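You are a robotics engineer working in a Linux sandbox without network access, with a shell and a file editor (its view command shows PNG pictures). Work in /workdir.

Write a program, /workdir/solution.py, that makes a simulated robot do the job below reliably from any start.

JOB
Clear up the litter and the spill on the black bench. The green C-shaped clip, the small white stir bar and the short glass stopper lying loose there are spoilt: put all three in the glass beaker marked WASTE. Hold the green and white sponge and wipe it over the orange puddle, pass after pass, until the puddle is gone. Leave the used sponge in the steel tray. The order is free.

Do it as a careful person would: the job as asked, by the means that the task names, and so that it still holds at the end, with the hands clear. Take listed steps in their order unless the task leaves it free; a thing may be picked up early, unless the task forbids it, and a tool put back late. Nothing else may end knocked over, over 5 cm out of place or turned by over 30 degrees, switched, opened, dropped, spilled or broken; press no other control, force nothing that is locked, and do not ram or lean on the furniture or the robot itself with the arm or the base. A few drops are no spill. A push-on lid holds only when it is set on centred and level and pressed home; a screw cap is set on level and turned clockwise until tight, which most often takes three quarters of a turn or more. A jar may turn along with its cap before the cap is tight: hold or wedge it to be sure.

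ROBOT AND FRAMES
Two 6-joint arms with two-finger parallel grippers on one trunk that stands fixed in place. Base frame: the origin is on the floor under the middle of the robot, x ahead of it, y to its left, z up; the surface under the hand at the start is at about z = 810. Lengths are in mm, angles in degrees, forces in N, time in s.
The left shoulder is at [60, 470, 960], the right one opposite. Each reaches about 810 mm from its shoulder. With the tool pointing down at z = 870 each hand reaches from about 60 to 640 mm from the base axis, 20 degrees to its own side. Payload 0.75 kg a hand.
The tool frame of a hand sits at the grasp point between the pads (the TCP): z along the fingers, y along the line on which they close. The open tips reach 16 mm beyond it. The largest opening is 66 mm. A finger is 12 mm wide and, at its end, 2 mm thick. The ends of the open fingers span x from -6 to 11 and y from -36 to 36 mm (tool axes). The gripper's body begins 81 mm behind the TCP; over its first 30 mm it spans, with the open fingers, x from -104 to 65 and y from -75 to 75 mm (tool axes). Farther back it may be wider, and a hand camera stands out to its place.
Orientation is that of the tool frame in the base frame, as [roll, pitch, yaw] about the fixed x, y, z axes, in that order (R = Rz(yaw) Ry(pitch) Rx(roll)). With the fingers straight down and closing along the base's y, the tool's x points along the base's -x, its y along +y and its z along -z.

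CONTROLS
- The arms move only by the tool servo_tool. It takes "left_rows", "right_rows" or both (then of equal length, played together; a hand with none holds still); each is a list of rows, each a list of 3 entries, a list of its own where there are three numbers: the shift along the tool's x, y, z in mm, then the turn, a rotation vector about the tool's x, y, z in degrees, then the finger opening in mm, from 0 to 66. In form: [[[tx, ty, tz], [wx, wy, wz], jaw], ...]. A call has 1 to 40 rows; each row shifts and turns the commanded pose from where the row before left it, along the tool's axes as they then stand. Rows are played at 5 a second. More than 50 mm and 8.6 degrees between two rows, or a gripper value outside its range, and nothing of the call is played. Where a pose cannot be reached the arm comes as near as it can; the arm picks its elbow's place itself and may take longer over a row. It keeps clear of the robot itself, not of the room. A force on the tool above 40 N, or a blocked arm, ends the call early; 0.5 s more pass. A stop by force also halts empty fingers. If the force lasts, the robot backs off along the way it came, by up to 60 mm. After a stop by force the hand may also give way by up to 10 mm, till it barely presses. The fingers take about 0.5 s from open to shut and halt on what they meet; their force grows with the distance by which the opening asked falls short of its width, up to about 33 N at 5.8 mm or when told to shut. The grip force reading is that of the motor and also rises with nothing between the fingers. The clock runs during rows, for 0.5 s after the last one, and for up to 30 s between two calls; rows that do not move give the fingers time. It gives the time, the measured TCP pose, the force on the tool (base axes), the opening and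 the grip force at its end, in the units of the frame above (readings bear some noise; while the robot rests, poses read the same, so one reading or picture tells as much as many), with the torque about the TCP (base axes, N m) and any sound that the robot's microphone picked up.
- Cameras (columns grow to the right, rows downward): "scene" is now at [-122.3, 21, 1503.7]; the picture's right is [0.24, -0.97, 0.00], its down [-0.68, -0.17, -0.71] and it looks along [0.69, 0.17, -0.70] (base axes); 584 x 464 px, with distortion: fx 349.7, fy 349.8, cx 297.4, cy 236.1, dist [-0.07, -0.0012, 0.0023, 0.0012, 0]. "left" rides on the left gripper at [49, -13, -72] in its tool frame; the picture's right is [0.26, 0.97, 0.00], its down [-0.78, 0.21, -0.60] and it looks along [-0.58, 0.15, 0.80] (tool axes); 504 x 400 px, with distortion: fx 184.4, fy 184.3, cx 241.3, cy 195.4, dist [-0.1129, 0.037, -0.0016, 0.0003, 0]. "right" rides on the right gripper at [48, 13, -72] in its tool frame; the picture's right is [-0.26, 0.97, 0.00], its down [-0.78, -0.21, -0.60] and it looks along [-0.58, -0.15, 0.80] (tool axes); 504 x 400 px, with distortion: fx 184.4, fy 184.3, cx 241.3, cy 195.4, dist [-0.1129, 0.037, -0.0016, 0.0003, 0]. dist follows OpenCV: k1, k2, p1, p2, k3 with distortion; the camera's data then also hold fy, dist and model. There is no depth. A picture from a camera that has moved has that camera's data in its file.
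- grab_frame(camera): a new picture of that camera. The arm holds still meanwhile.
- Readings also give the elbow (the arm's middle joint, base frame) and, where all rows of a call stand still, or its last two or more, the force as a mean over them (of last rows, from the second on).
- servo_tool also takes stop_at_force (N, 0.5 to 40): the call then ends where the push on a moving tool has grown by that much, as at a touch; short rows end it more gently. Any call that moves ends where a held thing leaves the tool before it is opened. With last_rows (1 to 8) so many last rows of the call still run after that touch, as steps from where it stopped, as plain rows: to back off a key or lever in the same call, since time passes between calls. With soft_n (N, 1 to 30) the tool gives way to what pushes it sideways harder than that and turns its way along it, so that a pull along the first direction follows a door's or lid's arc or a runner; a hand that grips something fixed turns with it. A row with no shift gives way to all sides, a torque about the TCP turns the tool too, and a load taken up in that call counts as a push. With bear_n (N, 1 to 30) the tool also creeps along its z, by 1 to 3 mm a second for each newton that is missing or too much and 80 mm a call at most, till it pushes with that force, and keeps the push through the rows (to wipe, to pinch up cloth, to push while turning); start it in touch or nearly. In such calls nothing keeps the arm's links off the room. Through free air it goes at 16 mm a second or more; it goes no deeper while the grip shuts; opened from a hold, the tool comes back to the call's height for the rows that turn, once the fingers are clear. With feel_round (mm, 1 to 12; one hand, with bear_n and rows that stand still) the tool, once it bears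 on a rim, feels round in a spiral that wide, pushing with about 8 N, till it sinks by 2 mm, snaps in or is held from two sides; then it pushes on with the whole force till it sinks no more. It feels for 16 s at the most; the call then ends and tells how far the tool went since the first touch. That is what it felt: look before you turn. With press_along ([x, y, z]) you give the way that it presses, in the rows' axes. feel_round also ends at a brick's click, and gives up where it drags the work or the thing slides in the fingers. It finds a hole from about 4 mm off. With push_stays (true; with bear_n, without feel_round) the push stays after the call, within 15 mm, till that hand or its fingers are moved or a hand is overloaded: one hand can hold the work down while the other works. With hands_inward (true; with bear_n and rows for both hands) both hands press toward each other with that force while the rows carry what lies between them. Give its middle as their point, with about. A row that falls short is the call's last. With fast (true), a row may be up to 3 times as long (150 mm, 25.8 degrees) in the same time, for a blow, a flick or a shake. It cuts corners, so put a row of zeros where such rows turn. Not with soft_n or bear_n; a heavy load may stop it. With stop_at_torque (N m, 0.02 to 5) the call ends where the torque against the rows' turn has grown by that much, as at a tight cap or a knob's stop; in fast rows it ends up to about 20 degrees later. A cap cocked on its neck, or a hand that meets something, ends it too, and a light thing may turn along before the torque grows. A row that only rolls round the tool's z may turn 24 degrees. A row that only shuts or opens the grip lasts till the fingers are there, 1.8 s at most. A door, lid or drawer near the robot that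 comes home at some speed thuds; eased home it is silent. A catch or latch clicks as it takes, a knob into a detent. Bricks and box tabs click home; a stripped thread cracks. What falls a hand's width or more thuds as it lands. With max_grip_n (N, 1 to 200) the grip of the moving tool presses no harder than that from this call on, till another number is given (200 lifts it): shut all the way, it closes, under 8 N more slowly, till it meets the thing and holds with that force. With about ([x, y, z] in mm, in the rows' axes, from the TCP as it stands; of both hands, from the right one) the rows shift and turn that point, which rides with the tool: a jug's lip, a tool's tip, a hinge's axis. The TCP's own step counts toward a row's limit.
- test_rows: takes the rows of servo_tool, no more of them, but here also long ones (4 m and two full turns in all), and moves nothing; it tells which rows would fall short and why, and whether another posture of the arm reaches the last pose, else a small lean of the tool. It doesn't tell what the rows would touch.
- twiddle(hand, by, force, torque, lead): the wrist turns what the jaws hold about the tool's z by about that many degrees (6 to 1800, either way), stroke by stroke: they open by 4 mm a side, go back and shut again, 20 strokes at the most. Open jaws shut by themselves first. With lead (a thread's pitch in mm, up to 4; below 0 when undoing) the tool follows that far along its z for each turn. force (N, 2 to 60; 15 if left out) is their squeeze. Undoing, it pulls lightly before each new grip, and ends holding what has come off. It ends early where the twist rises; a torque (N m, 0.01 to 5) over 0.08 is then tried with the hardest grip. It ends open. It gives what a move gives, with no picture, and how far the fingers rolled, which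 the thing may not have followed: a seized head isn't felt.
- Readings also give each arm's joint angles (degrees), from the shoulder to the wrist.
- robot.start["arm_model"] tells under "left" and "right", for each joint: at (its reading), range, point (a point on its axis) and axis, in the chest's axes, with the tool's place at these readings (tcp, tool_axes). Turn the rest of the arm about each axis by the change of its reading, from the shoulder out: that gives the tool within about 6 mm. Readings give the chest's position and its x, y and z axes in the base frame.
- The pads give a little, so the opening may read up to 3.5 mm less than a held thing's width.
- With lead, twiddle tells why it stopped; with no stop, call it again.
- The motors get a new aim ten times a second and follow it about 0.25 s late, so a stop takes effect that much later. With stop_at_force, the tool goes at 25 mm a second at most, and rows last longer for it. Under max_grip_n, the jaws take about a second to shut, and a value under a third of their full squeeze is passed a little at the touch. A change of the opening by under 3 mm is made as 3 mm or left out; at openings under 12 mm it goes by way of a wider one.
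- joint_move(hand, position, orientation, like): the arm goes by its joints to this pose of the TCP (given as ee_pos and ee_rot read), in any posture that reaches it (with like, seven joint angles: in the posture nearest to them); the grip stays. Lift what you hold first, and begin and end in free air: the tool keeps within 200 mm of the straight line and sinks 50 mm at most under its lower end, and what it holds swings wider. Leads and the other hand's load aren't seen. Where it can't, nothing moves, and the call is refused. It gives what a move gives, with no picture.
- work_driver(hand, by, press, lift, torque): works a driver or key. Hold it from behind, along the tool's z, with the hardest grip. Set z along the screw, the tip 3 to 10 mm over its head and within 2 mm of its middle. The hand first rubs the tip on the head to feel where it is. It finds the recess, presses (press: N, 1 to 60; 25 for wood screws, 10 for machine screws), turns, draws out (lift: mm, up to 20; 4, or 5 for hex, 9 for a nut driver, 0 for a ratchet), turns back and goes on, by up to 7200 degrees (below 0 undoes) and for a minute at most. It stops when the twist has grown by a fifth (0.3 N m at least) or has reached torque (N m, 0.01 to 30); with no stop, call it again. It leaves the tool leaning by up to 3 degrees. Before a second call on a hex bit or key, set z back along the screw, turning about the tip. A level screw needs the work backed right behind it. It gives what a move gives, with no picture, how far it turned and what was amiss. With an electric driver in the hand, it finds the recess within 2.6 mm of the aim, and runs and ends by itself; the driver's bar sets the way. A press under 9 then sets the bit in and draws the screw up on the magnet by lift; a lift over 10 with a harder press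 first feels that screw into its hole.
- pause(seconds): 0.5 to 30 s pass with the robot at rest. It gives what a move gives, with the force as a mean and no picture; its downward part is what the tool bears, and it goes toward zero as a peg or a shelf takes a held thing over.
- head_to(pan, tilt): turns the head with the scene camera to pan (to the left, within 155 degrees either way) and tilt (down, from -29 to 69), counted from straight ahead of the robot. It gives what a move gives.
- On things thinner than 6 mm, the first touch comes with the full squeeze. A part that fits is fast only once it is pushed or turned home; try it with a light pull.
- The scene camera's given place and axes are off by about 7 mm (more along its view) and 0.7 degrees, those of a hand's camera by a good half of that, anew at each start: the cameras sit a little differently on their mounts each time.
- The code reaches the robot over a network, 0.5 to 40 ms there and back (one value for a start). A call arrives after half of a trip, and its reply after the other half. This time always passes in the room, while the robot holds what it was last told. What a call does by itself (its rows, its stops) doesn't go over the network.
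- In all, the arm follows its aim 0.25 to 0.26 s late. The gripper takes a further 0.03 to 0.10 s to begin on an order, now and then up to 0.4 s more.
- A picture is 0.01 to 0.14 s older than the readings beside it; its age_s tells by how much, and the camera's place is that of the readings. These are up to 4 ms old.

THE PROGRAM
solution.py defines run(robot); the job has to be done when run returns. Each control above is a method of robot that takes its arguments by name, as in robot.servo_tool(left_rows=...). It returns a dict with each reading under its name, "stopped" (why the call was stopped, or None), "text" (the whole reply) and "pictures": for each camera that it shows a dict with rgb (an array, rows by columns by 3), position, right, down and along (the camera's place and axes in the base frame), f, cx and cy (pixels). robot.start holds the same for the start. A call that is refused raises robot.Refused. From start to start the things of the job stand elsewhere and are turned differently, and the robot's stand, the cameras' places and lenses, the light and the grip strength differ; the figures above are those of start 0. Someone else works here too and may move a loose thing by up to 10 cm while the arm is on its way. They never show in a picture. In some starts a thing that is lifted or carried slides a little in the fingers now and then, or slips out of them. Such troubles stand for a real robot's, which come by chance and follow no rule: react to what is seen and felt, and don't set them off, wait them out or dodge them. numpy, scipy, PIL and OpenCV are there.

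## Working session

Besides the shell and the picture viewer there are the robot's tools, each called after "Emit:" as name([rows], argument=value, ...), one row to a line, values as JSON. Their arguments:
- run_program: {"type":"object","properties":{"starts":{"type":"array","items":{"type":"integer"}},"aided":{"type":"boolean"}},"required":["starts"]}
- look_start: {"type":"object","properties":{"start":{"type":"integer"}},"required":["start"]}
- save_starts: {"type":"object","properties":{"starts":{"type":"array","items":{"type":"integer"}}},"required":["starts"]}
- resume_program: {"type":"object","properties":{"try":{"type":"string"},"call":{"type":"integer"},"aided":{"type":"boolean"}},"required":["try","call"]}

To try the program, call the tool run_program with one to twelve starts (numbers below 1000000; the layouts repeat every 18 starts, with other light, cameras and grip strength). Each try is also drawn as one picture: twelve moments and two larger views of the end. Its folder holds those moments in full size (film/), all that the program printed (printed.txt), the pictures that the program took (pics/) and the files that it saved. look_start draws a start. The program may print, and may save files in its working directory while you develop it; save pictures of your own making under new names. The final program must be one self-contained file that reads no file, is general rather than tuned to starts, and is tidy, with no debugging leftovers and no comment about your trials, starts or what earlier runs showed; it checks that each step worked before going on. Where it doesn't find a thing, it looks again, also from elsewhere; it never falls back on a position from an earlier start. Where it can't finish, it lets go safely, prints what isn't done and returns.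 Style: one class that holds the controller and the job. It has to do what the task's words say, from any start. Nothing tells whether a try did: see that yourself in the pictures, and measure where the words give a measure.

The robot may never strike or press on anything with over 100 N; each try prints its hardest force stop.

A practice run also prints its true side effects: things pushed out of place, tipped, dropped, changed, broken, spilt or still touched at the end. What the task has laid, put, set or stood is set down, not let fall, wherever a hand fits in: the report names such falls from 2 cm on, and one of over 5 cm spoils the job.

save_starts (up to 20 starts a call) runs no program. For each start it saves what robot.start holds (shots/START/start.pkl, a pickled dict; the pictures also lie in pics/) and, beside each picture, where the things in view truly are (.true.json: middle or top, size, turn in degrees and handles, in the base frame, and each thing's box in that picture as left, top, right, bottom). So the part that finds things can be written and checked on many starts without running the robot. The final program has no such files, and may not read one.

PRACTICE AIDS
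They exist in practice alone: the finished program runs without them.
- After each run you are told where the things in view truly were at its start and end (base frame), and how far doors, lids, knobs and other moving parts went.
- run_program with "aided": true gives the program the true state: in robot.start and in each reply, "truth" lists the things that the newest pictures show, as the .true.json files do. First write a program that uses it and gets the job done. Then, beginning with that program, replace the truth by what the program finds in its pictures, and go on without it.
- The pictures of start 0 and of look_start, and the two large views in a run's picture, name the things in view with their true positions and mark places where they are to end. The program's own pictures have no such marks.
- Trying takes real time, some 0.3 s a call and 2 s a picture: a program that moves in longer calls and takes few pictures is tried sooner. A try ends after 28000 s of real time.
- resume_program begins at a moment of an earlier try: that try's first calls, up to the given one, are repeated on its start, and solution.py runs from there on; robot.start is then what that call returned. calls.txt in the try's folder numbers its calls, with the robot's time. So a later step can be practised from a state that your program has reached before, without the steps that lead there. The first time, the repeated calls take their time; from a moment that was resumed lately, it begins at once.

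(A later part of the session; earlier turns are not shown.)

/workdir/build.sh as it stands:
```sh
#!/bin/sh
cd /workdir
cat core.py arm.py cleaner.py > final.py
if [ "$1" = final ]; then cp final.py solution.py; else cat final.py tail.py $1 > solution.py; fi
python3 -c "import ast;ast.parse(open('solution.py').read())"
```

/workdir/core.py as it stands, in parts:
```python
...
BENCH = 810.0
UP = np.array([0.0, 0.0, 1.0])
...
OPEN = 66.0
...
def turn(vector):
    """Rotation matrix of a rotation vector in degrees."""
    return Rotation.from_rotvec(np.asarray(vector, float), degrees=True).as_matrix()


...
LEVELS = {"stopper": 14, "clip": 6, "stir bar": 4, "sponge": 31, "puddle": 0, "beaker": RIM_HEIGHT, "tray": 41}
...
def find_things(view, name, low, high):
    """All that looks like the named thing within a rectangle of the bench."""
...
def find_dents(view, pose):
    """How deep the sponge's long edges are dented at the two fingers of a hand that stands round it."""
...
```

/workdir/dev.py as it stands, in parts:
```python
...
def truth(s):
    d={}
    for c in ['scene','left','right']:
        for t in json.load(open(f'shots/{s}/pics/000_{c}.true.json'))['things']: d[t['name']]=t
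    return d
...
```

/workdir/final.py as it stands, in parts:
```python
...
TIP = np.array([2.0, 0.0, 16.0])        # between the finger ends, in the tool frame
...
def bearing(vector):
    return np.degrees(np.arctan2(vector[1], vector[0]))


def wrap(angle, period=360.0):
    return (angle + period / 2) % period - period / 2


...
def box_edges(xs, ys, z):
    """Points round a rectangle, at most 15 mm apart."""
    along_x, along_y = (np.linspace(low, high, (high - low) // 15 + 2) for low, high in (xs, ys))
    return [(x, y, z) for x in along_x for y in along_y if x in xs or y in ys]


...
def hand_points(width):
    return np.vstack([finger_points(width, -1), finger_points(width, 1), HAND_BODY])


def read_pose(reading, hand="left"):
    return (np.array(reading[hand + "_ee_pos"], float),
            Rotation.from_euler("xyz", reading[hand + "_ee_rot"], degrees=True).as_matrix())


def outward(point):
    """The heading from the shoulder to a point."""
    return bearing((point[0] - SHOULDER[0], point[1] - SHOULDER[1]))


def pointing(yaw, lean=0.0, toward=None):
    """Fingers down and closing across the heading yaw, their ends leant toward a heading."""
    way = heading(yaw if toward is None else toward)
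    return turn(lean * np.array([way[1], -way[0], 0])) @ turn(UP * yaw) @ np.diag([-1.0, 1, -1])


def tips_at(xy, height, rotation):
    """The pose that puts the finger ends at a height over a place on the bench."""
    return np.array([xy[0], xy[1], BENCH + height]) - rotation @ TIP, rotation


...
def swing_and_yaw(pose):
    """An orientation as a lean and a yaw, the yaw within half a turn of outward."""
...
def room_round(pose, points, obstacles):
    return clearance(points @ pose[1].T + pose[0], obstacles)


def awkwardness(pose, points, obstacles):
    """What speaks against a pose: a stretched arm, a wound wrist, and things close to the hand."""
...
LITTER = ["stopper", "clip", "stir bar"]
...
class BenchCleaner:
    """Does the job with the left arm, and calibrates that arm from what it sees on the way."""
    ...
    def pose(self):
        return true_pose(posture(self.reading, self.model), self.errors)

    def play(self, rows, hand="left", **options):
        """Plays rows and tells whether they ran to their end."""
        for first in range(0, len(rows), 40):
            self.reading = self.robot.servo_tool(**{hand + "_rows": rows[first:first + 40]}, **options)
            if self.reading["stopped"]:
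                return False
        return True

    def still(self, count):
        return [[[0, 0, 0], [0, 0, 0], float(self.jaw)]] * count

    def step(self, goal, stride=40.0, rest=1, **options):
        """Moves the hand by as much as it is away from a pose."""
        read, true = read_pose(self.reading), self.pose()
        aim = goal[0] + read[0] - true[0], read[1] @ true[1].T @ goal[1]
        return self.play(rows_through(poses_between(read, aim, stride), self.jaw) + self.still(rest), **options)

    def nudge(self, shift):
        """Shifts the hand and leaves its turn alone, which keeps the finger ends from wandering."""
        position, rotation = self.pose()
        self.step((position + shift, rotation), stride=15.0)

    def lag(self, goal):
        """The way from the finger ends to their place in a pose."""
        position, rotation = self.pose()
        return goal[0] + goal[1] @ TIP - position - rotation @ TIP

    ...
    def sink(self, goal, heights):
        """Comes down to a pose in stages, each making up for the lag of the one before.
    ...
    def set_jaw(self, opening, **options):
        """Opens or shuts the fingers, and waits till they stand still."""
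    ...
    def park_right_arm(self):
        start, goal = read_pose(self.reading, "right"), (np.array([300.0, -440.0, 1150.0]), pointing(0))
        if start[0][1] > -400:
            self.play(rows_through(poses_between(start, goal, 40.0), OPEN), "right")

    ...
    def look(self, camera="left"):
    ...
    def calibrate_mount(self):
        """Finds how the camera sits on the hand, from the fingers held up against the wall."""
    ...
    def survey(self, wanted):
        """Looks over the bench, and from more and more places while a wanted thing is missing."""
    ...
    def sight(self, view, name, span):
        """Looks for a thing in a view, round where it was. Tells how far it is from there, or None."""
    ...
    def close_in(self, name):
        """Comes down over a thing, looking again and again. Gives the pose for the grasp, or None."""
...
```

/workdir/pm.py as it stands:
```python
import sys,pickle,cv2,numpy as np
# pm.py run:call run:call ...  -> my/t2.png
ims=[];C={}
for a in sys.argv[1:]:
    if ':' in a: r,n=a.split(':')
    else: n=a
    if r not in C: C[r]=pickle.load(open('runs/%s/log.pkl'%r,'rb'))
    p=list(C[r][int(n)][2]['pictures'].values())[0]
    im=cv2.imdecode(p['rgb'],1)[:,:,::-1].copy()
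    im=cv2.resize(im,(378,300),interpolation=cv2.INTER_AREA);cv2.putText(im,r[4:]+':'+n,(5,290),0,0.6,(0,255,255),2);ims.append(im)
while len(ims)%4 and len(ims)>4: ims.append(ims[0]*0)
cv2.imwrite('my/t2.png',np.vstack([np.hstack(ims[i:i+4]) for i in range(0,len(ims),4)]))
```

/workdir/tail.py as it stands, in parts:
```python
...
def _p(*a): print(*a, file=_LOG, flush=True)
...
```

Emit:
run_program(starts=[7,10,13,17], aided=true)

```text
start 7: the program ran to its end; ended at 184 s after 144 calls; force stops 0; side effects: sponge is still touched; picture: runs/016_start7/film.png
truly, at the start (base frame, mm): joint clip middle [253.0, 229.0, 816.0], turned 1.0 degrees; waste beaker middle [497.0, 290.0, 863.0], turned 85.0 degrees; stir bar middle [307.0, 174.0, 814.0], turned 3.0 degrees; glass stopper middle [308.0, 2.0, 828.0], turned 132.0 degrees; sponge middle [301.0, 345.0, 826.0]; steel tray top [305.0, -150.0, 813.0], turned -90.0 degrees; drying frame middle [520.0, -722.0, 928.0], turned -90.0 degrees; calculator 0 key middle [521.0, 73.0, 826.0], slid to -0.0 (shut 0.0, open 2.0)
truly, at the end (base frame, mm): joint clip middle [253.0, 229.0, 816.0], turned 1.0 degrees; waste beaker middle [497.0, 290.0, 863.0], turned 85.0 degrees; stir bar middle [307.0, 174.0, 814.0], turned 3.0 degrees; glass stopper middle [308.0, 2.0, 828.0], turned 132.0 degrees; sponge middle [298.0, 364.0, 845.0]; steel tray top [305.0, -150.0, 813.0], turned -90.0 degrees; record sheet middle [525.0, 525.0, 810.0], its own corners [[382.0, 638.0, 810.0], [371.0, 428.0, 810.0], [668.0, 412.0, 810.0], [679.0, 622.0, 810.0]], 100% lying open; calculator 0 key middle [521.0, 73.0, 826.0], slid to -0.0 (shut 0.0, open 2.0); drying frame middle [520.0, -722.0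, 928.0], turned -90.0 degrees; calculator 1 key middle [545.0, 70.0, 828.0], slid to -0.0 (shut 0.0, open 2.0); calculator point key middle [517.0, 44.0, 826.0], slid to -0.0 (shut 0.0, open 2.0); calculator 4 key middle [568.0, 67.0, 830.0], slid to -0.0 (shut 0.0, open 2.0); calculator 2 key middle [540.0, 41.0, 828.0], slid to -0.0 (shut 0.0, open 2.0); calculator equals key middle [513.0, 15.0, 826.0], slid to -0.0 (shut 0.0, open 2.0); calculator 5 key middle [564.0, 38.0, 830.0], slid to -0.0 (shut 0.0, open 2.0); calculator 7 key middle [591.0, 64.0, 832.0], slid to -0.0 (shut 0.0, open 2.0)
truly, parts that move: calculator 0 key slides from 0 (shut) to 2 (open) mm: -0 at the start, -0 to -0 on the way, -0 at the end; calculator 1 key slides from 0 (shut) to 2 (open) mm: -0 at the start, -0 to -0 on the way, -0 at the end; calculator point key slides from 0 (shut) to 2 (open) mm: -0 at the start, -0 to -0 on the way, -0 at the end; calculator 4 key slides from 0 (shut) to 2 (open) mm: -0 at the start, -0 to -0 on the way, -0 at the end; calculator 2 key slides from 0 (shut) to 2 (open) mm: -0 at the start, -0 to -0 on the way, -0 at the end; calculator 7 key slides from 0 (shut) to 2 (open) mm: -0 at the start, -0 to -0 on the way, -0 at the end; calculator 5 key slides from 0 (shut) to 2 (open) mm: -0 at the start, -0 to -0 on the way, -0 at the end; calculator equals key slides from 0 (shut) to 2 (open) mm: -0 at the start, -0 to -0 on the way, -0 at the end
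0 A #22 tw13 -8,-1,14 -4,-1,10 -1,4,7 2,8,3 7,10,-0 s-1 dB1/A1 t0 | d1/1 t0 w29 h3,19
1 B #49 tw-31 -3,0,6 -0,4,6 4,9,6 6,11,6 8,14,2 s1 dB1/A0 t0 | d0/0 t0 w29 h3,19
   rode up 38
2 C #83 tw29 -9,-0,13 -4,2,11 -1,5,7 4,6,3 8,9,0 s-1 dB1/A1 t0 | d1/1 t0 w29 h3,19
   rode up 37
3 A #115 tw-43 -7,-0,14 -4,2,11 0,5,7 3,8,3 7,10,0 s-1 dB0/A5 t0 | d7/0 t0 w28 h1,19
   rode up 39
   stuck 35
All done.

start 10: the program ran to its end; ended at 472 s after 363 calls; force stops 0; side effects: none; picture: runs/016_start10/film.png
truly, at the start (base frame, mm): joint clip middle [268.0, 251.0, 816.0], turned -167.0 degrees; waste beaker middle [560.0, 305.0, 863.0], turned 52.0 degrees; stir bar middle [347.0, 69.0, 814.0], turned 31.0 degrees; glass stopper middle [253.0, 183.0, 828.0], turned 180.0 degrees; sponge middle [336.0, 375.0, 826.0]; steel tray top [305.0, -100.0, 813.0], turned -90.0 degrees; drying frame middle [520.0, -672.0, 928.0], turned -90.0 degrees; record sheet middle [525.0, 575.0, 810.0], its own corners [[382.0, 688.0, 810.0], [371.0, 478.0, 810.0], [668.0, 462.0, 810.0], [679.0, 672.0, 810.0]], 100% lying open
truly, at the end (base frame, mm): joint clip middle [268.0, 251.0, 816.0], turned -167.0 degrees; waste beaker middle [495.0, 338.0, 863.0], turned 56.0 degrees; stir bar middle [347.0, 69.0, 814.0], turned 31.0 degrees; glass stopper middle [253.0, 183.0, 828.0], turned 180.0 degrees; sponge middle [332.0, 401.0, 826.0]; steel tray top [305.0, -100.0, 813.0], turned -90.0 degrees; record sheet middle [525.0, 575.0, 810.0], its own corners [[382.0, 688.0, 810.0], [371.0, 478.0, 810.0], [668.0, 462.0, 810.0], [679.0, 672.0, 810.0]], 100% lying open; calculator 0 key middle [521.0, 123.0, 826.0], slid to -0.0 (shut 0.0, open 2.0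); drying frame middle [520.0, -672.0, 928.0], turned -90.0 degrees; calculator 1 key middle [545.0, 120.0, 828.0], slid to -0.0 (shut 0.0, open 2.0); calculator point key middle [517.0, 94.0, 826.0], slid to -0.0 (shut 0.0, open 2.0); calculator 4 key middle [568.0, 117.0, 830.0], slid to -0.0 (shut 0.0, open 2.0); calculator 2 key middle [540.0, 91.0, 828.0], slid to -0.0 (shut 0.0, open 2.0); calculator equals key middle [513.0, 65.0, 826.0], slid to -0.0 (shut 0.0, open 2.0); calculator 7 key middle [591.0, 114.0, 832.0], slid to -0.0 (shut 0.0, open 2.0); calculator 5 key middle [564.0, 88.0, 830.0], slid to -0.0 (shut 0.0, open 2.0)
truly, parts that move: calculator 0 key slides from 0 (shut) to 2 (open) mm: -0 at the start, -0 to -0 on the way, -0 at the end; calculator 1 key slides from 0 (shut) to 2 (open) mm: -0 at the start, -0 to -0 on the way, -0 at the end; calculator point key slides from 0 (shut) to 2 (open) mm: -0 at the start, -0 to -0 on the way, -0 at the end; calculator 4 key slides from 0 (shut) to 2 (open) mm: -0 at the start, -0 to -0 on the way, -0 at the end; calculator 2 key slides from 0 (shut) to 2 (open) mm: -0 at the start, -0 to -0 on the way, -0 at the end; calculator 7 key slides from 0 (shut) to 2 (open) mm: -0 at the start, -0 to -0 on the way, -0 at the end; calculator equals key slides from 0 (shut) to 2 (open) mm: -0 at the start, -0 to -0 on the way, -0 at the end; calculator 5 key slides from 0 (shut) to 2 (open) mm: -0 at the start, -0 to -0 on the way, -0 at the end
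0 A #32 tw22 -8,-1,14 -5,3,10 -1,5,7 2,8,3 7,9,-1 s-1 dB1/A2 t0 | d1/1 t0 w29 h1,19
1 B #59 tw25 -4,2,6 -2,5,6 3,9,6 6,11,6 7,15,2 s-1 dB1/A2 t0 | d2/0 t0 w29 h3,19
2 C #86 tw-25 -9,-5,14 -5,1,10 -1,4,7 4,5,4 9,7,-0 s1 dB2/A0 t0 | d1/0 t0 w29 h4,18
3 A #112 tw-93 -5,3,15 -1,7,12 -1,6,7 4,7,3 6,11,0 s-1 dB0/A0 t0 | d0/0 t0 w27 h-2,20
4 B #139 tw-60 -3,3,6 1,5,6 3,8,6 7,12,6 7,16,2 s-1 dB0/A1 t0 | d5/0 t0 w25 h-4,20
   rode up 33
5 C #171 tw85 -8,-1,14 -4,2,10 -0,3,7 5,6,3 8,8,0 s1 dB1/A0 t0 | d0/0 t0 w29 h2,19
6 A #198 tw-43 -8,0,14 -3,2,10 0,4,7 3,7,3 7,10,-0 s-1 dB1/A1 t0 | d0/0 t0 w29 h2,20
7 B #225 tw-63 -2,3,6 -0,5,6 3,8,6 7,11,6 7,16,2 s-1 dB0/A1 t0 | d1/0 t0 w24 h-4,20
8 C #252 tw17 -10,0,13 -6,1,10 -1,5,7 3,7,4 8,8,-0 s-1 dB1/A1 t0 | d1/1 t0 w29 h3,19
   rode up 36
9 A #284 tw-3 -8,-1,14 -4,1,10 -0,4,6 1,3,3 6,10,-0 s1 dB1/A0 t0 | d1/0 t0 w29 h4,18
10 B #310 tw-21 -4,2,6 0,4,6 3,8,6 7,12,6 6,15,2 s1 dB1/A1 t0 | d1/1 t0 w28 h1,20
11 C #337 tw75 -8,0,13 -3,1,11 -1,4,7 5,6,3 8,8,0 s1 dB1/A0 t0 | d0/0 t0 w29 h3,19
All done.

start 13: the program ran to its end; ended at 186 s after 137 calls; force stops 0; side effects: sponge is still touched; picture: runs/016_start13/film.png
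truly, at the start (base frame, mm): joint clip middle [315.0, 107.0, 816.0], turned 94.0 degrees; waste beaker middle [494.0, 256.0, 863.0], turned 99.0 degrees; stir bar middle [405.0, 79.0, 814.0], turned 168.0 degrees; glass stopper middle [259.0, 77.0, 828.0], turned 91.0 degrees; sponge middle [294.0, 209.0, 826.0]; steel tray top [305.0, -150.0, 813.0], turned -90.0 degrees; steel tray middle [305.0, -150.0, 831.0], turned -90.0 degrees; record sheet middle [525.0, 525.0, 810.0], its own corners [[382.0, 638.0, 810.0], [371.0, 428.0, 810.0], [668.0, 412.0, 810.0], [679.0, 622.0, 810.0]], 100% lying open; calculator plus key middle [509.0, -14.0, 826.0], slid to -0.0 (shut 0.0, open 2.0); calculator equals key middle [513.0, 15.0, 826.0], slid to -0.0 (shut 0.0, open 2.0); calculator point key middle [517.0, 44.0, 826.0], slid to -0.0 (shut 0.0, open 2.0); calculator minus key middle [532.0, -17.0, 828.0], slid to -0.0 (shut 0.0, open 2.0); crystallising dish middle [765.0, 467.0, 1156.0], turned -153.0 degrees; calculator 3 key middle [536.0, 12.0, 828.0], slid to -0.0 (shut 0.0, open 2.0); calculator 0 key middle [521.0, 73.0, 826.0], slid to -0.0 (shut 0.0, open 2.0); calculator 2 key middle [540.0, 41.0, 828.0], slid to -0.0 (shut 0.0, open 2.0)
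truly, at the end (base frame, mm): joint clip middle [315.0, 107.0, 816.0], turned 94.0 degrees; waste beaker middle [494.0, 256.0, 863.0], turned 99.0 degrees; stir bar middle [405.0, 79.0, 814.0], turned 168.0 degrees; glass stopper middle [259.0, 77.0, 828.0], turned 91.0 degrees; sponge middle [272.0, 209.0, 849.0]; steel tray top [305.0, -150.0, 813.0], turned -90.0 degrees; calculator 0 key middle [521.0, 73.0, 826.0], slid to -0.0 (shut 0.0, open 2.0); calculator point key middle [517.0, 44.0, 826.0], slid to -0.0 (shut 0.0, open 2.0); calculator 1 key middle [545.0, 70.0, 828.0], slid to -0.0 (shut 0.0, open 2.0); calculator equals key middle [513.0, 15.0, 826.0], slid to -0.0 (shut 0.0, open 2.0); calculator 2 key middle [540.0, 41.0, 828.0], slid to -0.0 (shut 0.0, open 2.0); calculator plus key middle [509.0, -14.0, 826.0], slid to -0.0 (shut 0.0, open 2.0); calculator 4 key middle [568.0, 67.0, 830.0], slid to -0.0 (shut 0.0, open 2.0); calculator 3 key middle [536.0, 12.0, 828.0], slid to -0.0 (shut 0.0, open 2.0); calculator 5 key middle [564.0, 38.0, 830.0], slid to -0.0 (shut 0.0, open 2.0); calculator minus key middle [532.0, -17.0, 828.0], slid to -0.0 (shut 0.0, open 2.0)
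truly, parts that move: calculator plus key slides from 0 (shut) to 2 (open) mm: -0 at the start, -0 to -0 on the way, -0 at the end; calculator equals key slides from 0 (shut) to 2 (open) mm: -0 at the start, -0 to -0 on the way, -0 at the end; calculator point key slides from 0 (shut) to 2 (open) mm: -0 at the start, -0 to -0 on the way, -0 at the end; calculator minus key slides from 0 (shut) to 2 (open) mm: -0 at the start, -0 to -0 on the way, -0 at the end; calculator 3 key slides from 0 (shut) to 2 (open) mm: -0 at the start, -0 to -0 on the way, -0 at the end; calculator 0 key slides from 0 (shut) to 2 (open) mm: -0 at the start, -0 to -0 on the way, -0 at the end; calculator 2 key slides from 0 (shut) to 2 (open) mm: -0 at the start, -0 to -0 on the way, -0 at the end; calculator 1 key slides from 0 (shut) to 2 (open) mm: -0 at the start, -0 to -0 on the way, -0 at the end
0 A #23 tw-47 -7,-1,14 -4,2,11 1,5,7 3,7,3 8,10,0 s-1 dB1/A1 t0 | d0/0 t0 w26 h-1,20
1 B #49 tw15 -4,0,6 1,4,6 4,8,6 6,14,6 7,18,2 s-1 dB1/A11 t0 | d10/0 t0 w27 h-1,20
   rode up 36
2 C #82 tw91 -8,-1,14 -4,1,10 -0,4,7 4,4,4 9,8,-0 s1 dB3/A0 t0 | d1/0 t0 w26 h-0,19
3 A #109 tw-30 -7,-1,14 -3,2,11 -0,4,7 4,7,3 6,11,0 s-1 dB0/A0 t0 | d0/0 t0 w26 h-2,20
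   rode up 32
   stuck 33
All done.

start 17: the program ran to its end; ended at 334 s after 254 calls; force stops 0; side effects: none; picture: runs/016_start17/film.png
truly, at the start (base frame, mm): joint clip middle [267.0, 120.0, 816.0], turned 157.0 degrees; waste beaker middle [485.0, 392.0, 863.0], turned -98.0 degrees; stir bar middle [426.0, 35.0, 814.0], turned -133.0 degrees; glass stopper middle [277.0, 52.0, 828.0], turned 98.0 degrees; sponge middle [288.0, 400.0, 826.0]; steel tray top [305.0, -100.0, 813.0], turned -90.0 degrees; drying frame middle [520.0, -672.0, 928.0], turned -90.0 degrees; record sheet middle [525.0, 575.0, 810.0], its own corners [[382.0, 688.0, 810.0], [371.0, 478.0, 810.0], [668.0, 462.0, 810.0], [679.0, 672.0, 810.0]], 100% lying open; crystallising dish middle [765.0, 518.0, 1156.0], turned -153.0 degrees; wide-mouth bottle middle [740.0, 410.0, 917.0], turned -130.0 degrees; dropping bottle middle [793.0, 598.0, 1182.0], turned -139.0 degrees
truly, at the end (base frame, mm): joint clip middle [267.0, 120.0, 816.0], turned 157.0 degrees; waste beaker middle [485.0, 392.0, 863.0], turned -98.0 degrees; stir bar middle [426.0, 35.0, 814.0], turned -133.0 degrees; glass stopper middle [277.0, 52.0, 828.0], turned 98.0 degrees; sponge middle [271.0, 362.0, 826.0]; steel tray top [305.0, -100.0, 813.0], turned -90.0 degrees; record sheet middle [525.0, 575.0, 810.0], its own corners [[382.0, 688.0, 810.0], [371.0, 478.0, 810.0], [668.0, 462.0, 810.0], [679.0, 672.0, 810.0]], 100% lying open; drying frame middle [520.0, -672.0, 928.0], turned -90.0 degrees; calculator 0 key middle [521.0, 123.0, 826.0], slid to -0.0 (shut 0.0, open 2.0); calculator 1 key middle [545.0, 120.0, 828.0], slid to -0.0 (shut 0.0, open 2.0);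 calculator point key middle [517.0, 94.0, 826.0], slid to -0.0 (shut 0.0, open 2.0); calculator 4 key middle [568.0, 117.0, 830.0], slid to -0.0 (shut 0.0, open 2.0); calculator 2 key middle [540.0, 91.0, 828.0], slid to -0.0 (shut 0.0, open 2.0); calculator equals key middle [513.0, 65.0, 826.0], slid to -0.0 (shut 0.0, open 2.0); calculator 5 key middle [564.0, 88.0, 830.0], slid to -0.0 (shut 0.0, open 2.0); calculator 7 key middle [591.0, 114.0, 832.0], slid to -0.0 (shut 0.0, open 2.0)
truly, parts that move: calculator 0 key slides from 0 (shut) to 2 (open) mm: -0 at the start, -0 to -0 on the way, -0 at the end; calculator 1 key slides from 0 (shut) to 2 (open) mm: -0 at the start, -0 to -0 on the way, -0 at the end; calculator point key slides from 0 (shut) to 2 (open) mm: -0 at the start, -0 to -0 on the way, -0 at the end; calculator 4 key slides from 0 (shut) to 2 (open) mm: -0 at the start, -0 to -0 on the way, -0 at the end; calculator 2 key slides from 0 (shut) to 2 (open) mm: -0 at the start, -0 to -0 on the way, -0 at the end; calculator 7 key slides from 0 (shut) to 2 (open) mm: -0 at the start, -0 to -0 on the way, -0 at the end; calculator equals key slides from 0 (shut) to 2 (open) mm: -0 at the start, -0 to -0 on the way, -0 at the end; calculator 5 key slides from 0 (shut) to 2 (open) mm: -0 at the start, -0 to -0 on the way, -0 at the end
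0 A #30 tw-73 -7,-1,14 -4,2,10 -0,5,7 3,8,4 6,11,-0 s-1 dB1/A0 t0 | d1/0 t0 w29 h1,19
1 B #57 tw60 -3,1,6 0,4,6 4,8,6 6,12,6 8,14,2 s-1 dB1/A1 t0 | d1/0 t0 w29 h1,19
2 C #83 tw33 -11,-1,13 -5,2,10 -2,3,7 4,5,3 8,8,-0 s-1 dB5/A1 t0 | d1/0 t0 w29 h4,19
3 A #111 tw47 -8,-1,14 -4,1,11 -1,4,7 3,6,3 7,10,0 s-1 dB1/A2 t0 | d1/1 t0 w29 h3,18
4 B #137 tw80 -2,3,6 0,4,6 2,7,6 7,11,6 8,17,3 s1 dB0/A0 t0 | d0/0 t0 w26 h-3,20
5 C #164 tw75 -8,-0,13 -4,2,11 0,4,7 4,6,4 9,9,-0 s1 dB1/A0 t0 | d0/0 t0 w30 h5,18
   rode up 40
6 A #195 tw30 -9,-3,14 -5,2,10 -2,3,6 2,6,3 7,10,-0 s-1 dB1/A1 t0 | d1/1 t0 w28 h1,20
7 B #222 tw50 -4,1,6 -0,4,6 5,8,6 7,11,6 7,15,2 s-1 dB0/A1 t0 | d1/1 t0 w29 h2,19
   rode up 40
lost
All done.
```

```bash
cd /workdir && cat > rel.py <<'E'
import pickle,glob,sys,numpy as np
from final import *
for r in sorted(sum([glob.glob('runs/%s_*'%a) for a in sys.argv[1:]],[])):
    L=[c for c in enumerate(pickle.load(open(r+'/log.pkl','rb'))) if c[1][0]=='servo_tool' and 'left_rows' in c[1][1]]
    sp=lambda c:next((t for t in c[1][2].get('truth',[]) if t['name']=='sponge'),None)
    out=[]
    for a,b,c in zip(L,L[1:],L[2:]):
        if a[1][2]['left_width']<36 and a[1][2]['left_finger_force']>5 and b[1][2]['left_width']>60 and sp(a) and sp(c):
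            p,R=read_pose(b[1][2]);p2,R2=read_pose(c[1][2]);d=(p2+R2@TIP-p-R@TIP)
            cs=np.array(sp(b)['corners']);e=max([cs[1]-cs[0],cs[2]-cs[1]],key=np.linalg.norm)
            yaw=wrap(bearing(e)-bearing(R[:,0]),180)
            out.append('%s#%d w%.0f>%.1f f%.1f yaw%.0f dy%.0f roll%.0f'%('UP ' if sp(c)['top_z']>850 else '   ',b[0],a[1][2]['left_width'],b[1][2]['left_width'],b[1][2]['left_finger_force'],yaw,d@R[:,1],np.degrees(np.arcsin(R2[2,1])-np.arcsin(R[2,1]))))
    print(r[5:],' |'.join(out))
E
python3 rel.py 011 015 016
```

```text
011_start10 UP #205 w20>66.0 f0.1 yaw-2 dy1 roll-1
011_start13    #216 w30>65.5 f0.1 yaw2 dy3 roll-1
011_start14    #191 w29>66.0 f0.1 yaw-4 dy-3 roll-2
011_start15    #252 w29>66.0 f0.0 yaw-4 dy-5 roll-1
011_start16    #207 w30>65.8 f0.0 yaw-7 dy-4 roll-1
011_start17    #219 w30>66.0 f0.1 yaw2 dy-2 roll-1
011_start5    #195 w31>65.9 f0.1 yaw0 dy-2 roll-1
011_start7    #193 w30>66.1 f0.1 yaw3 dy2 roll-1
015_start10    #118 w30>65.8 f0.0 yaw-1 dy2 roll1
015_start13    #59 w30>65.8 f0.1 yaw3 dy3 roll0 |   #125 w29>66.1 f0.1 yaw2 dy8 roll3 |   #496 w30>66.1 f0.0 yaw1 dy-4 roll-1 |   #549 w30>65.8 f0.1 yaw2 dy10 roll2
015_start7    #117 w29>66.1 f0.0 yaw3 dy-3 roll-1 |   #152 w29>65.5 f0.0 yaw4 dy5 roll1 |UP #366 w29>66.1 f0.1 yaw3 dy5 roll2 |   #418 w30>65.5 f0.0 yaw5 dy6 roll2
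016_start10    #55 w29>66.0 f0.1 yaw-1 dy4 roll2 |   #82 w29>65.8 f0.0 yaw-1 dy-2 roll-1 |   #108 w29>66.0 f0.0 yaw-2 dy-6 roll-3 |   #135 w28>65.8 f0.0 yaw-0 dy-9 roll-3 |UP #162 w26>65.3 f0.0 yaw-1 dy10 roll4 |   #194 w29>65.8 f0.0 yaw-1 dy-5 roll-2 |   #221 w29>66.0 f0.0 yaw-0 dy-7 roll-2 |   #248 w25>66.0 f0.1 yaw-1 dy5 roll2 |UP #275 w29>66.0 f0.1 yaw-1 dy0 roll-0 |   #306 w29>66.0 f0.0 yaw-1 dy-2 roll-1 |   #333 w29>65.6 f0.1 yaw-2 dy5 roll2 |   #360 w29>65.8 f0.1 yaw-1 dy-1 roll0
016_start13    #45 w27>66.1 f0.2 yaw3 dy5 roll1 |UP #73 w28>65.8 f0.1 yaw2 dy7 roll2 |   #105 w27>66.1 f0.1 yaw3 dy-6 roll-1 |UP #131 w27>65.5 f0.0 yaw3 dy6 roll2
016_start17    #53 w29>66.0 f0.1 yaw-0 dy6 roll2 |   #79 w29>66.0 f0.1 yaw-1 dy1 roll1 |   #107 w30>65.7 f0.1 yaw-2 dy4 roll2 |   #133 w29>66.0 f0.0 yaw-2 dy5 roll2 |   #160 w26>66.0 f0.1 yaw-1 dy8 roll3 |UP #186 w30>66.0 f0.0 yaw-1 dy2 roll2 |   #218 w29>66.0 f0.0 yaw-3 dy5 roll2 |UP #246 w29>66.0 f0.0 yaw-2 dy-3 roll-1
016_start7    #45 w30>65.8 f0.1 yaw4 dy-3 roll-2 |UP #73 w29>66.1 f0.1 yaw5 dy5 roll1 |UP #107 w30>65.5 f0.2 yaw4 dy-4 roll-2 |UP #138 w29>65.8 f0.1 yaw5 dy7 roll2
```

```bash
cd /workdir && cat > rel2.py <<'E'
import pickle,glob,sys,numpy as np
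from final import *
np.set_printoptions(suppress=True,linewidth=220,precision=0)
for r,ns in (('016_start10',(162,275)),('016_start13',(73,131)),('016_start17',(186,246)),('016_start7',(73,107,138)),('015_start7',(366,))):
    L=pickle.load(open('runs/'+r+'/log.pkl','rb'))
    for n in ns:
        s=''
        for m in range(n-1,n+7):
            if m>=len(L) or L[m][0]!='servo_tool': continue
            c=L[m][2];t=next((t for t in c.get('truth',[]) if t['name']=='sponge'),None)
            p,R=read_pose(c);tip=p+R@TIP
            s+=' | z%.0f c%.0f t%.0f x%.0f'%(tip[2]-810,t['centre'][2]-810,t['top_z']-810,(t['centre']-tip)[:2]@R[:2,0])
        print(r[4:],n,s)
E
python3 rel2.py; python3 pm.py 016_start10:164 277 016_start13:75 133 016_start17:188 248 016_start7:75 109
```

```text
start10 162  | z12 c16 t33 x-5 | z13 c16 t32 x-5 | z64 c37 t65 x-6 | z44 c16 t32 x-6 | z20 c16 t35 x-6 | z12 c16 t37 x-6 | z62 c16 t32 x-6
start10 275  | z11 c16 t33 x6 | z11 c16 t32 x6 | z68 c44 t68 x-1 | z44 c22 t44 x-1 | z17 c16 t32 x-4 | z7 c16 t32 x-5 | z66 c16 t32 x-11
start13 73  | z12 c16 t33 x4 | z8 c16 t32 x4 | z65 c40 t68 x8 | z48 c16 t32 x5 | z21 c16 t35 x7 | z14 c16 t37 x6 | z60 c16 t32 x9
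start13 131  | z12 c16 t32 x5 | z6 c16 t32 x3 | z62 c37 t64 x4 | z48 c23 t46 x1 | z17 c16 t32 x2 | z9 c16 t32 x2 | z63 c38 t65 x4
start17 186  | z9 c17 t33 x-3 | z9 c16 t32 x-3 | z69 c46 t72 x-5 | z41 c20 t40 x-7 | z15 c16 t32 x-9 | z6 c16 t32 x-11 | z66 c16 t32 x-10
start17 246  | z11 c16 t33 x2 | z11 c16 t32 x1 | z69 c45 t72 x-3 | z42 c20 t41 x-5 | z16 c16 t32 x-10 | z8 c16 t32 x-11 | z69 c16 t32 x-20
start7 73  | z10 c16 t33 x6 | z8 c16 t32 x5 | z67 c44 t70 x1 | z43 c21 t42 x-1 | z15 c16 t32 x-6 | z8 c16 t32 x-7 | z5 c16 t32 x-9
start7 107  | z8 c16 t33 x5 | z5 c16 t32 x4 | z64 c48 t69 x-2 | z40 c16 t32 x1 | z15 c16 t36 x-2 | z71 c16 t32 x-3 | z60 c16 t32 x2
start7 138  | z10 c16 t33 x1 | z8 c16 t32 x-1 | z69 c46 t71 x-3 | z43 c21 t42 x-4 | z17 c16 t32 x-7 | z7 c16 t32 x-8 | z66 c35 t67 x-10
start7 366  | z10 c16 t33 x2 | z7 c16 t32 x2 | z41 c22 t44 x5 | z120 c16 t32 x3 | z179 c16 t32 x3
```

View /workdir/my/t2.png

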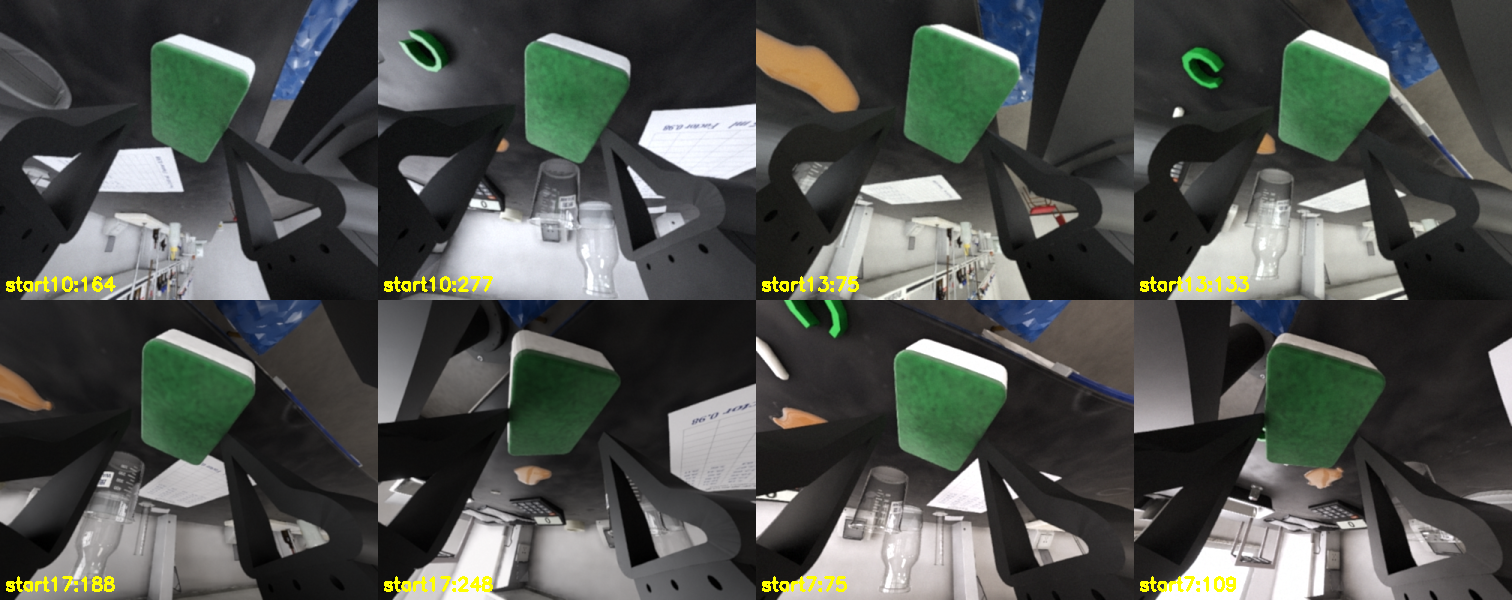

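```bash
cd /workdir && cat > xlib.py <<'E'
def _flat(self):
    v = self.look(); p, R = self.pose(); xy = (p + R @ TIP)[:2]
    fits = find_things(v, 'sponge', xy - 100, xy + 100)
    return 'g%.1f/%.1f' % (fits[0].grown, fits[0].misfit) if fits else 'g-'

def _cycle(self, entry, variants, strips, n):
    self.park_right_arm(); self.reading = self.robot.head_to(pan=12, tilt=50)
    self.calibrate_mount(); self.survey(list(LEVELS))
    rng = np.random.default_rng(int(self.robot.start['left_ee_pos'][0] * 10))
    home = self.things['sponge'].xy.copy(); goal = self.close_in('sponge') or self.close_in('sponge')
    self.done |= {'puddle', 'sponge', *LITTER}
    top = lambda: int(self.robot.truth['sponge']['top_z'] - 842); ns = int(rng.integers(9))
    for k in range(n):
        name, force, fn = variants[k % len(variants)]; _p('>>> cycle', k, name); c0 = len(self.robot.calls)
        out = entry(self, goal)
        d = find_dents(self.look(), self.pose()); t1 = top()
        self.set_jaw(0.0, max_grip_n=force); w = self.reading['left_width']
        self.nudge(UP * 45); t = self.robot.truth['sponge']; p, R = self.pose()
        txt = '%s #%d %s d%.0f/%.0f t%d w%.0f h%.0f' % (name, c0, out, *np.minimum(d, 99), t1, self.reading['left_width'], t['centre'][2] - (p + R @ TIP)[2])
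        if t['top_z'] - t['centre'][2] > 30: self.look(); print(txt, 'flipped'); break
        best = None; lean = np.linalg.norm(swing_and_yaw(goal)[:3])
        pts = np.vstack([hand_points(66.), np.array(box_edges((-50, 50), (-35, 35), 16))])
        for _ in range(30):
            xy = home + rng.uniform(-20, 20, 2); yaw = outward(xy) + rng.uniform(-100, 100); R = pointing(yaw, lean)
            room = room_round(tips_at(xy, 10, R), pts, self.obstacles('sponge'))
            if best is None or min(room, 30) > best[0]: best = (min(room, 30), xy, R, yaw)
        _, xy, R, yaw = best
        self.step(tips_at(xy, 50, R)); fn(self, xy, R)
        txt += ' | t%d %s' % (top(), _flat(self))
        for _ in range(6):
            if top() <= 1: break
            sname, sf = strips[ns % len(strips)]; ns += 1; sf(self, xy, R); txt += ' %s>t%d %s' % (sname, top(), _flat(self))
        print(txt)
        if top() > 1: print('   stuck', top()); break
        self.things['sponge'].xy, self.things['sponge'].yaw = xy, yaw
        if self.sight(self.look(), 'sponge', 100) is None: print('lost'); break
        f = self.things['sponge']; goal = tips_at(f.xy, 10, pointing(yaw + wrap(f.yaw - yaw, 180), lean))

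def _poses(self, goal, path, side):
    middle = (goal[0] + goal[1] @ TIP) * [1, 1, 0] + UP * (BENCH + 32)
    across, finger, poses = side * goal[1][:, 1], TIP - (0, side * OPEN / 2, 0), []
    for u, depth, roll in path:
        rotation = turn(roll * np.cross(across, UP)) @ goal[1]
        poses.append((middle + across * (u - OPEN / 2) - UP * depth - rotation @ finger, rotation))
    return poses

def _shove(path):
    def fn(self, goal):
        obstacles = self.obstacles('sponge')
        side = min((-1, 1), key=lambda s: sum(awkwardness(q, hand_points(OPEN), obstacles) for q in _poses(self, goal, path, s)))
        for q in _poses(self, goal, path, side): self.step(q, stride=3.0)
        d = find_dents(self.look(), self.pose())[::side]
        for above in (8, 2, 0): self.nudge(UP * (self.lag(goal)[2] + above))
        return 'B%.0f/A%.0f' % tuple(np.minimum(d, 99))
    return fn

def _tipz(self): p, R = self.pose(); return (p + R @ TIP)[2] - BENCH
def _up(self, z=52): self.nudge(UP * (z + 13 - _tipz(self)))
E
cat xlib.py > x7.py; cat >> x7.py <<'E'
_C = [(u, 4 + 0.5 * u, 7.2 - 0.8 * u) for u in (-21, -18, -15, -12, -8, -4, 0, 4.5, 9)]
def _r0(self, xy, R): self.sink(tips_at(xy, 9, R), [25, 8, 3]); self.set_jaw(OPEN); _up(self)
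def _r2(self, xy, R): self.sink(tips_at(xy, 19, R), [18, 6, 2]); self.set_jaw(OPEN); self.play(self.still(3)); _up(self)
def _r3(self, xy, R):
    self.sink(tips_at(xy, 9, R), [25, 8, 3]); self.set_jaw(OPEN)
    self.play([[(read_pose(self.reading)[1].T @ UP * 56).tolist(), [0, 0, 0], OPEN]] + self.still(1), fast=True)
def _s1(self, xy, R): self.nudge(UP * (31 - _tipz(self) - 12)); _up(self)
def _s2(self, xy, R): self.play([[[0, y, 0], [0, 0, 0], OPEN] for y in (20, -40, 40, -40, 20)] + self.still(1), fast=True)
def _s3(self, xy, R): self.play([[[0, 0, 0], [0, 0, 0], j] for j in (30., 30., 66., 66., 30., 30., 66., 66., 66.)], max_grip_n=200)
BenchCleaner.work = lambda self: _cycle(self, _shove(_C), [('std', 13, _r0), ('soft', 7, _r0), ('air', 13, _r2), ('fast', 13, _r3)], [('low', _s1), ('shake', _s2), ('jaw', _s3)], 16)
E
./build.sh x7.py
```

```text
(no output)
```

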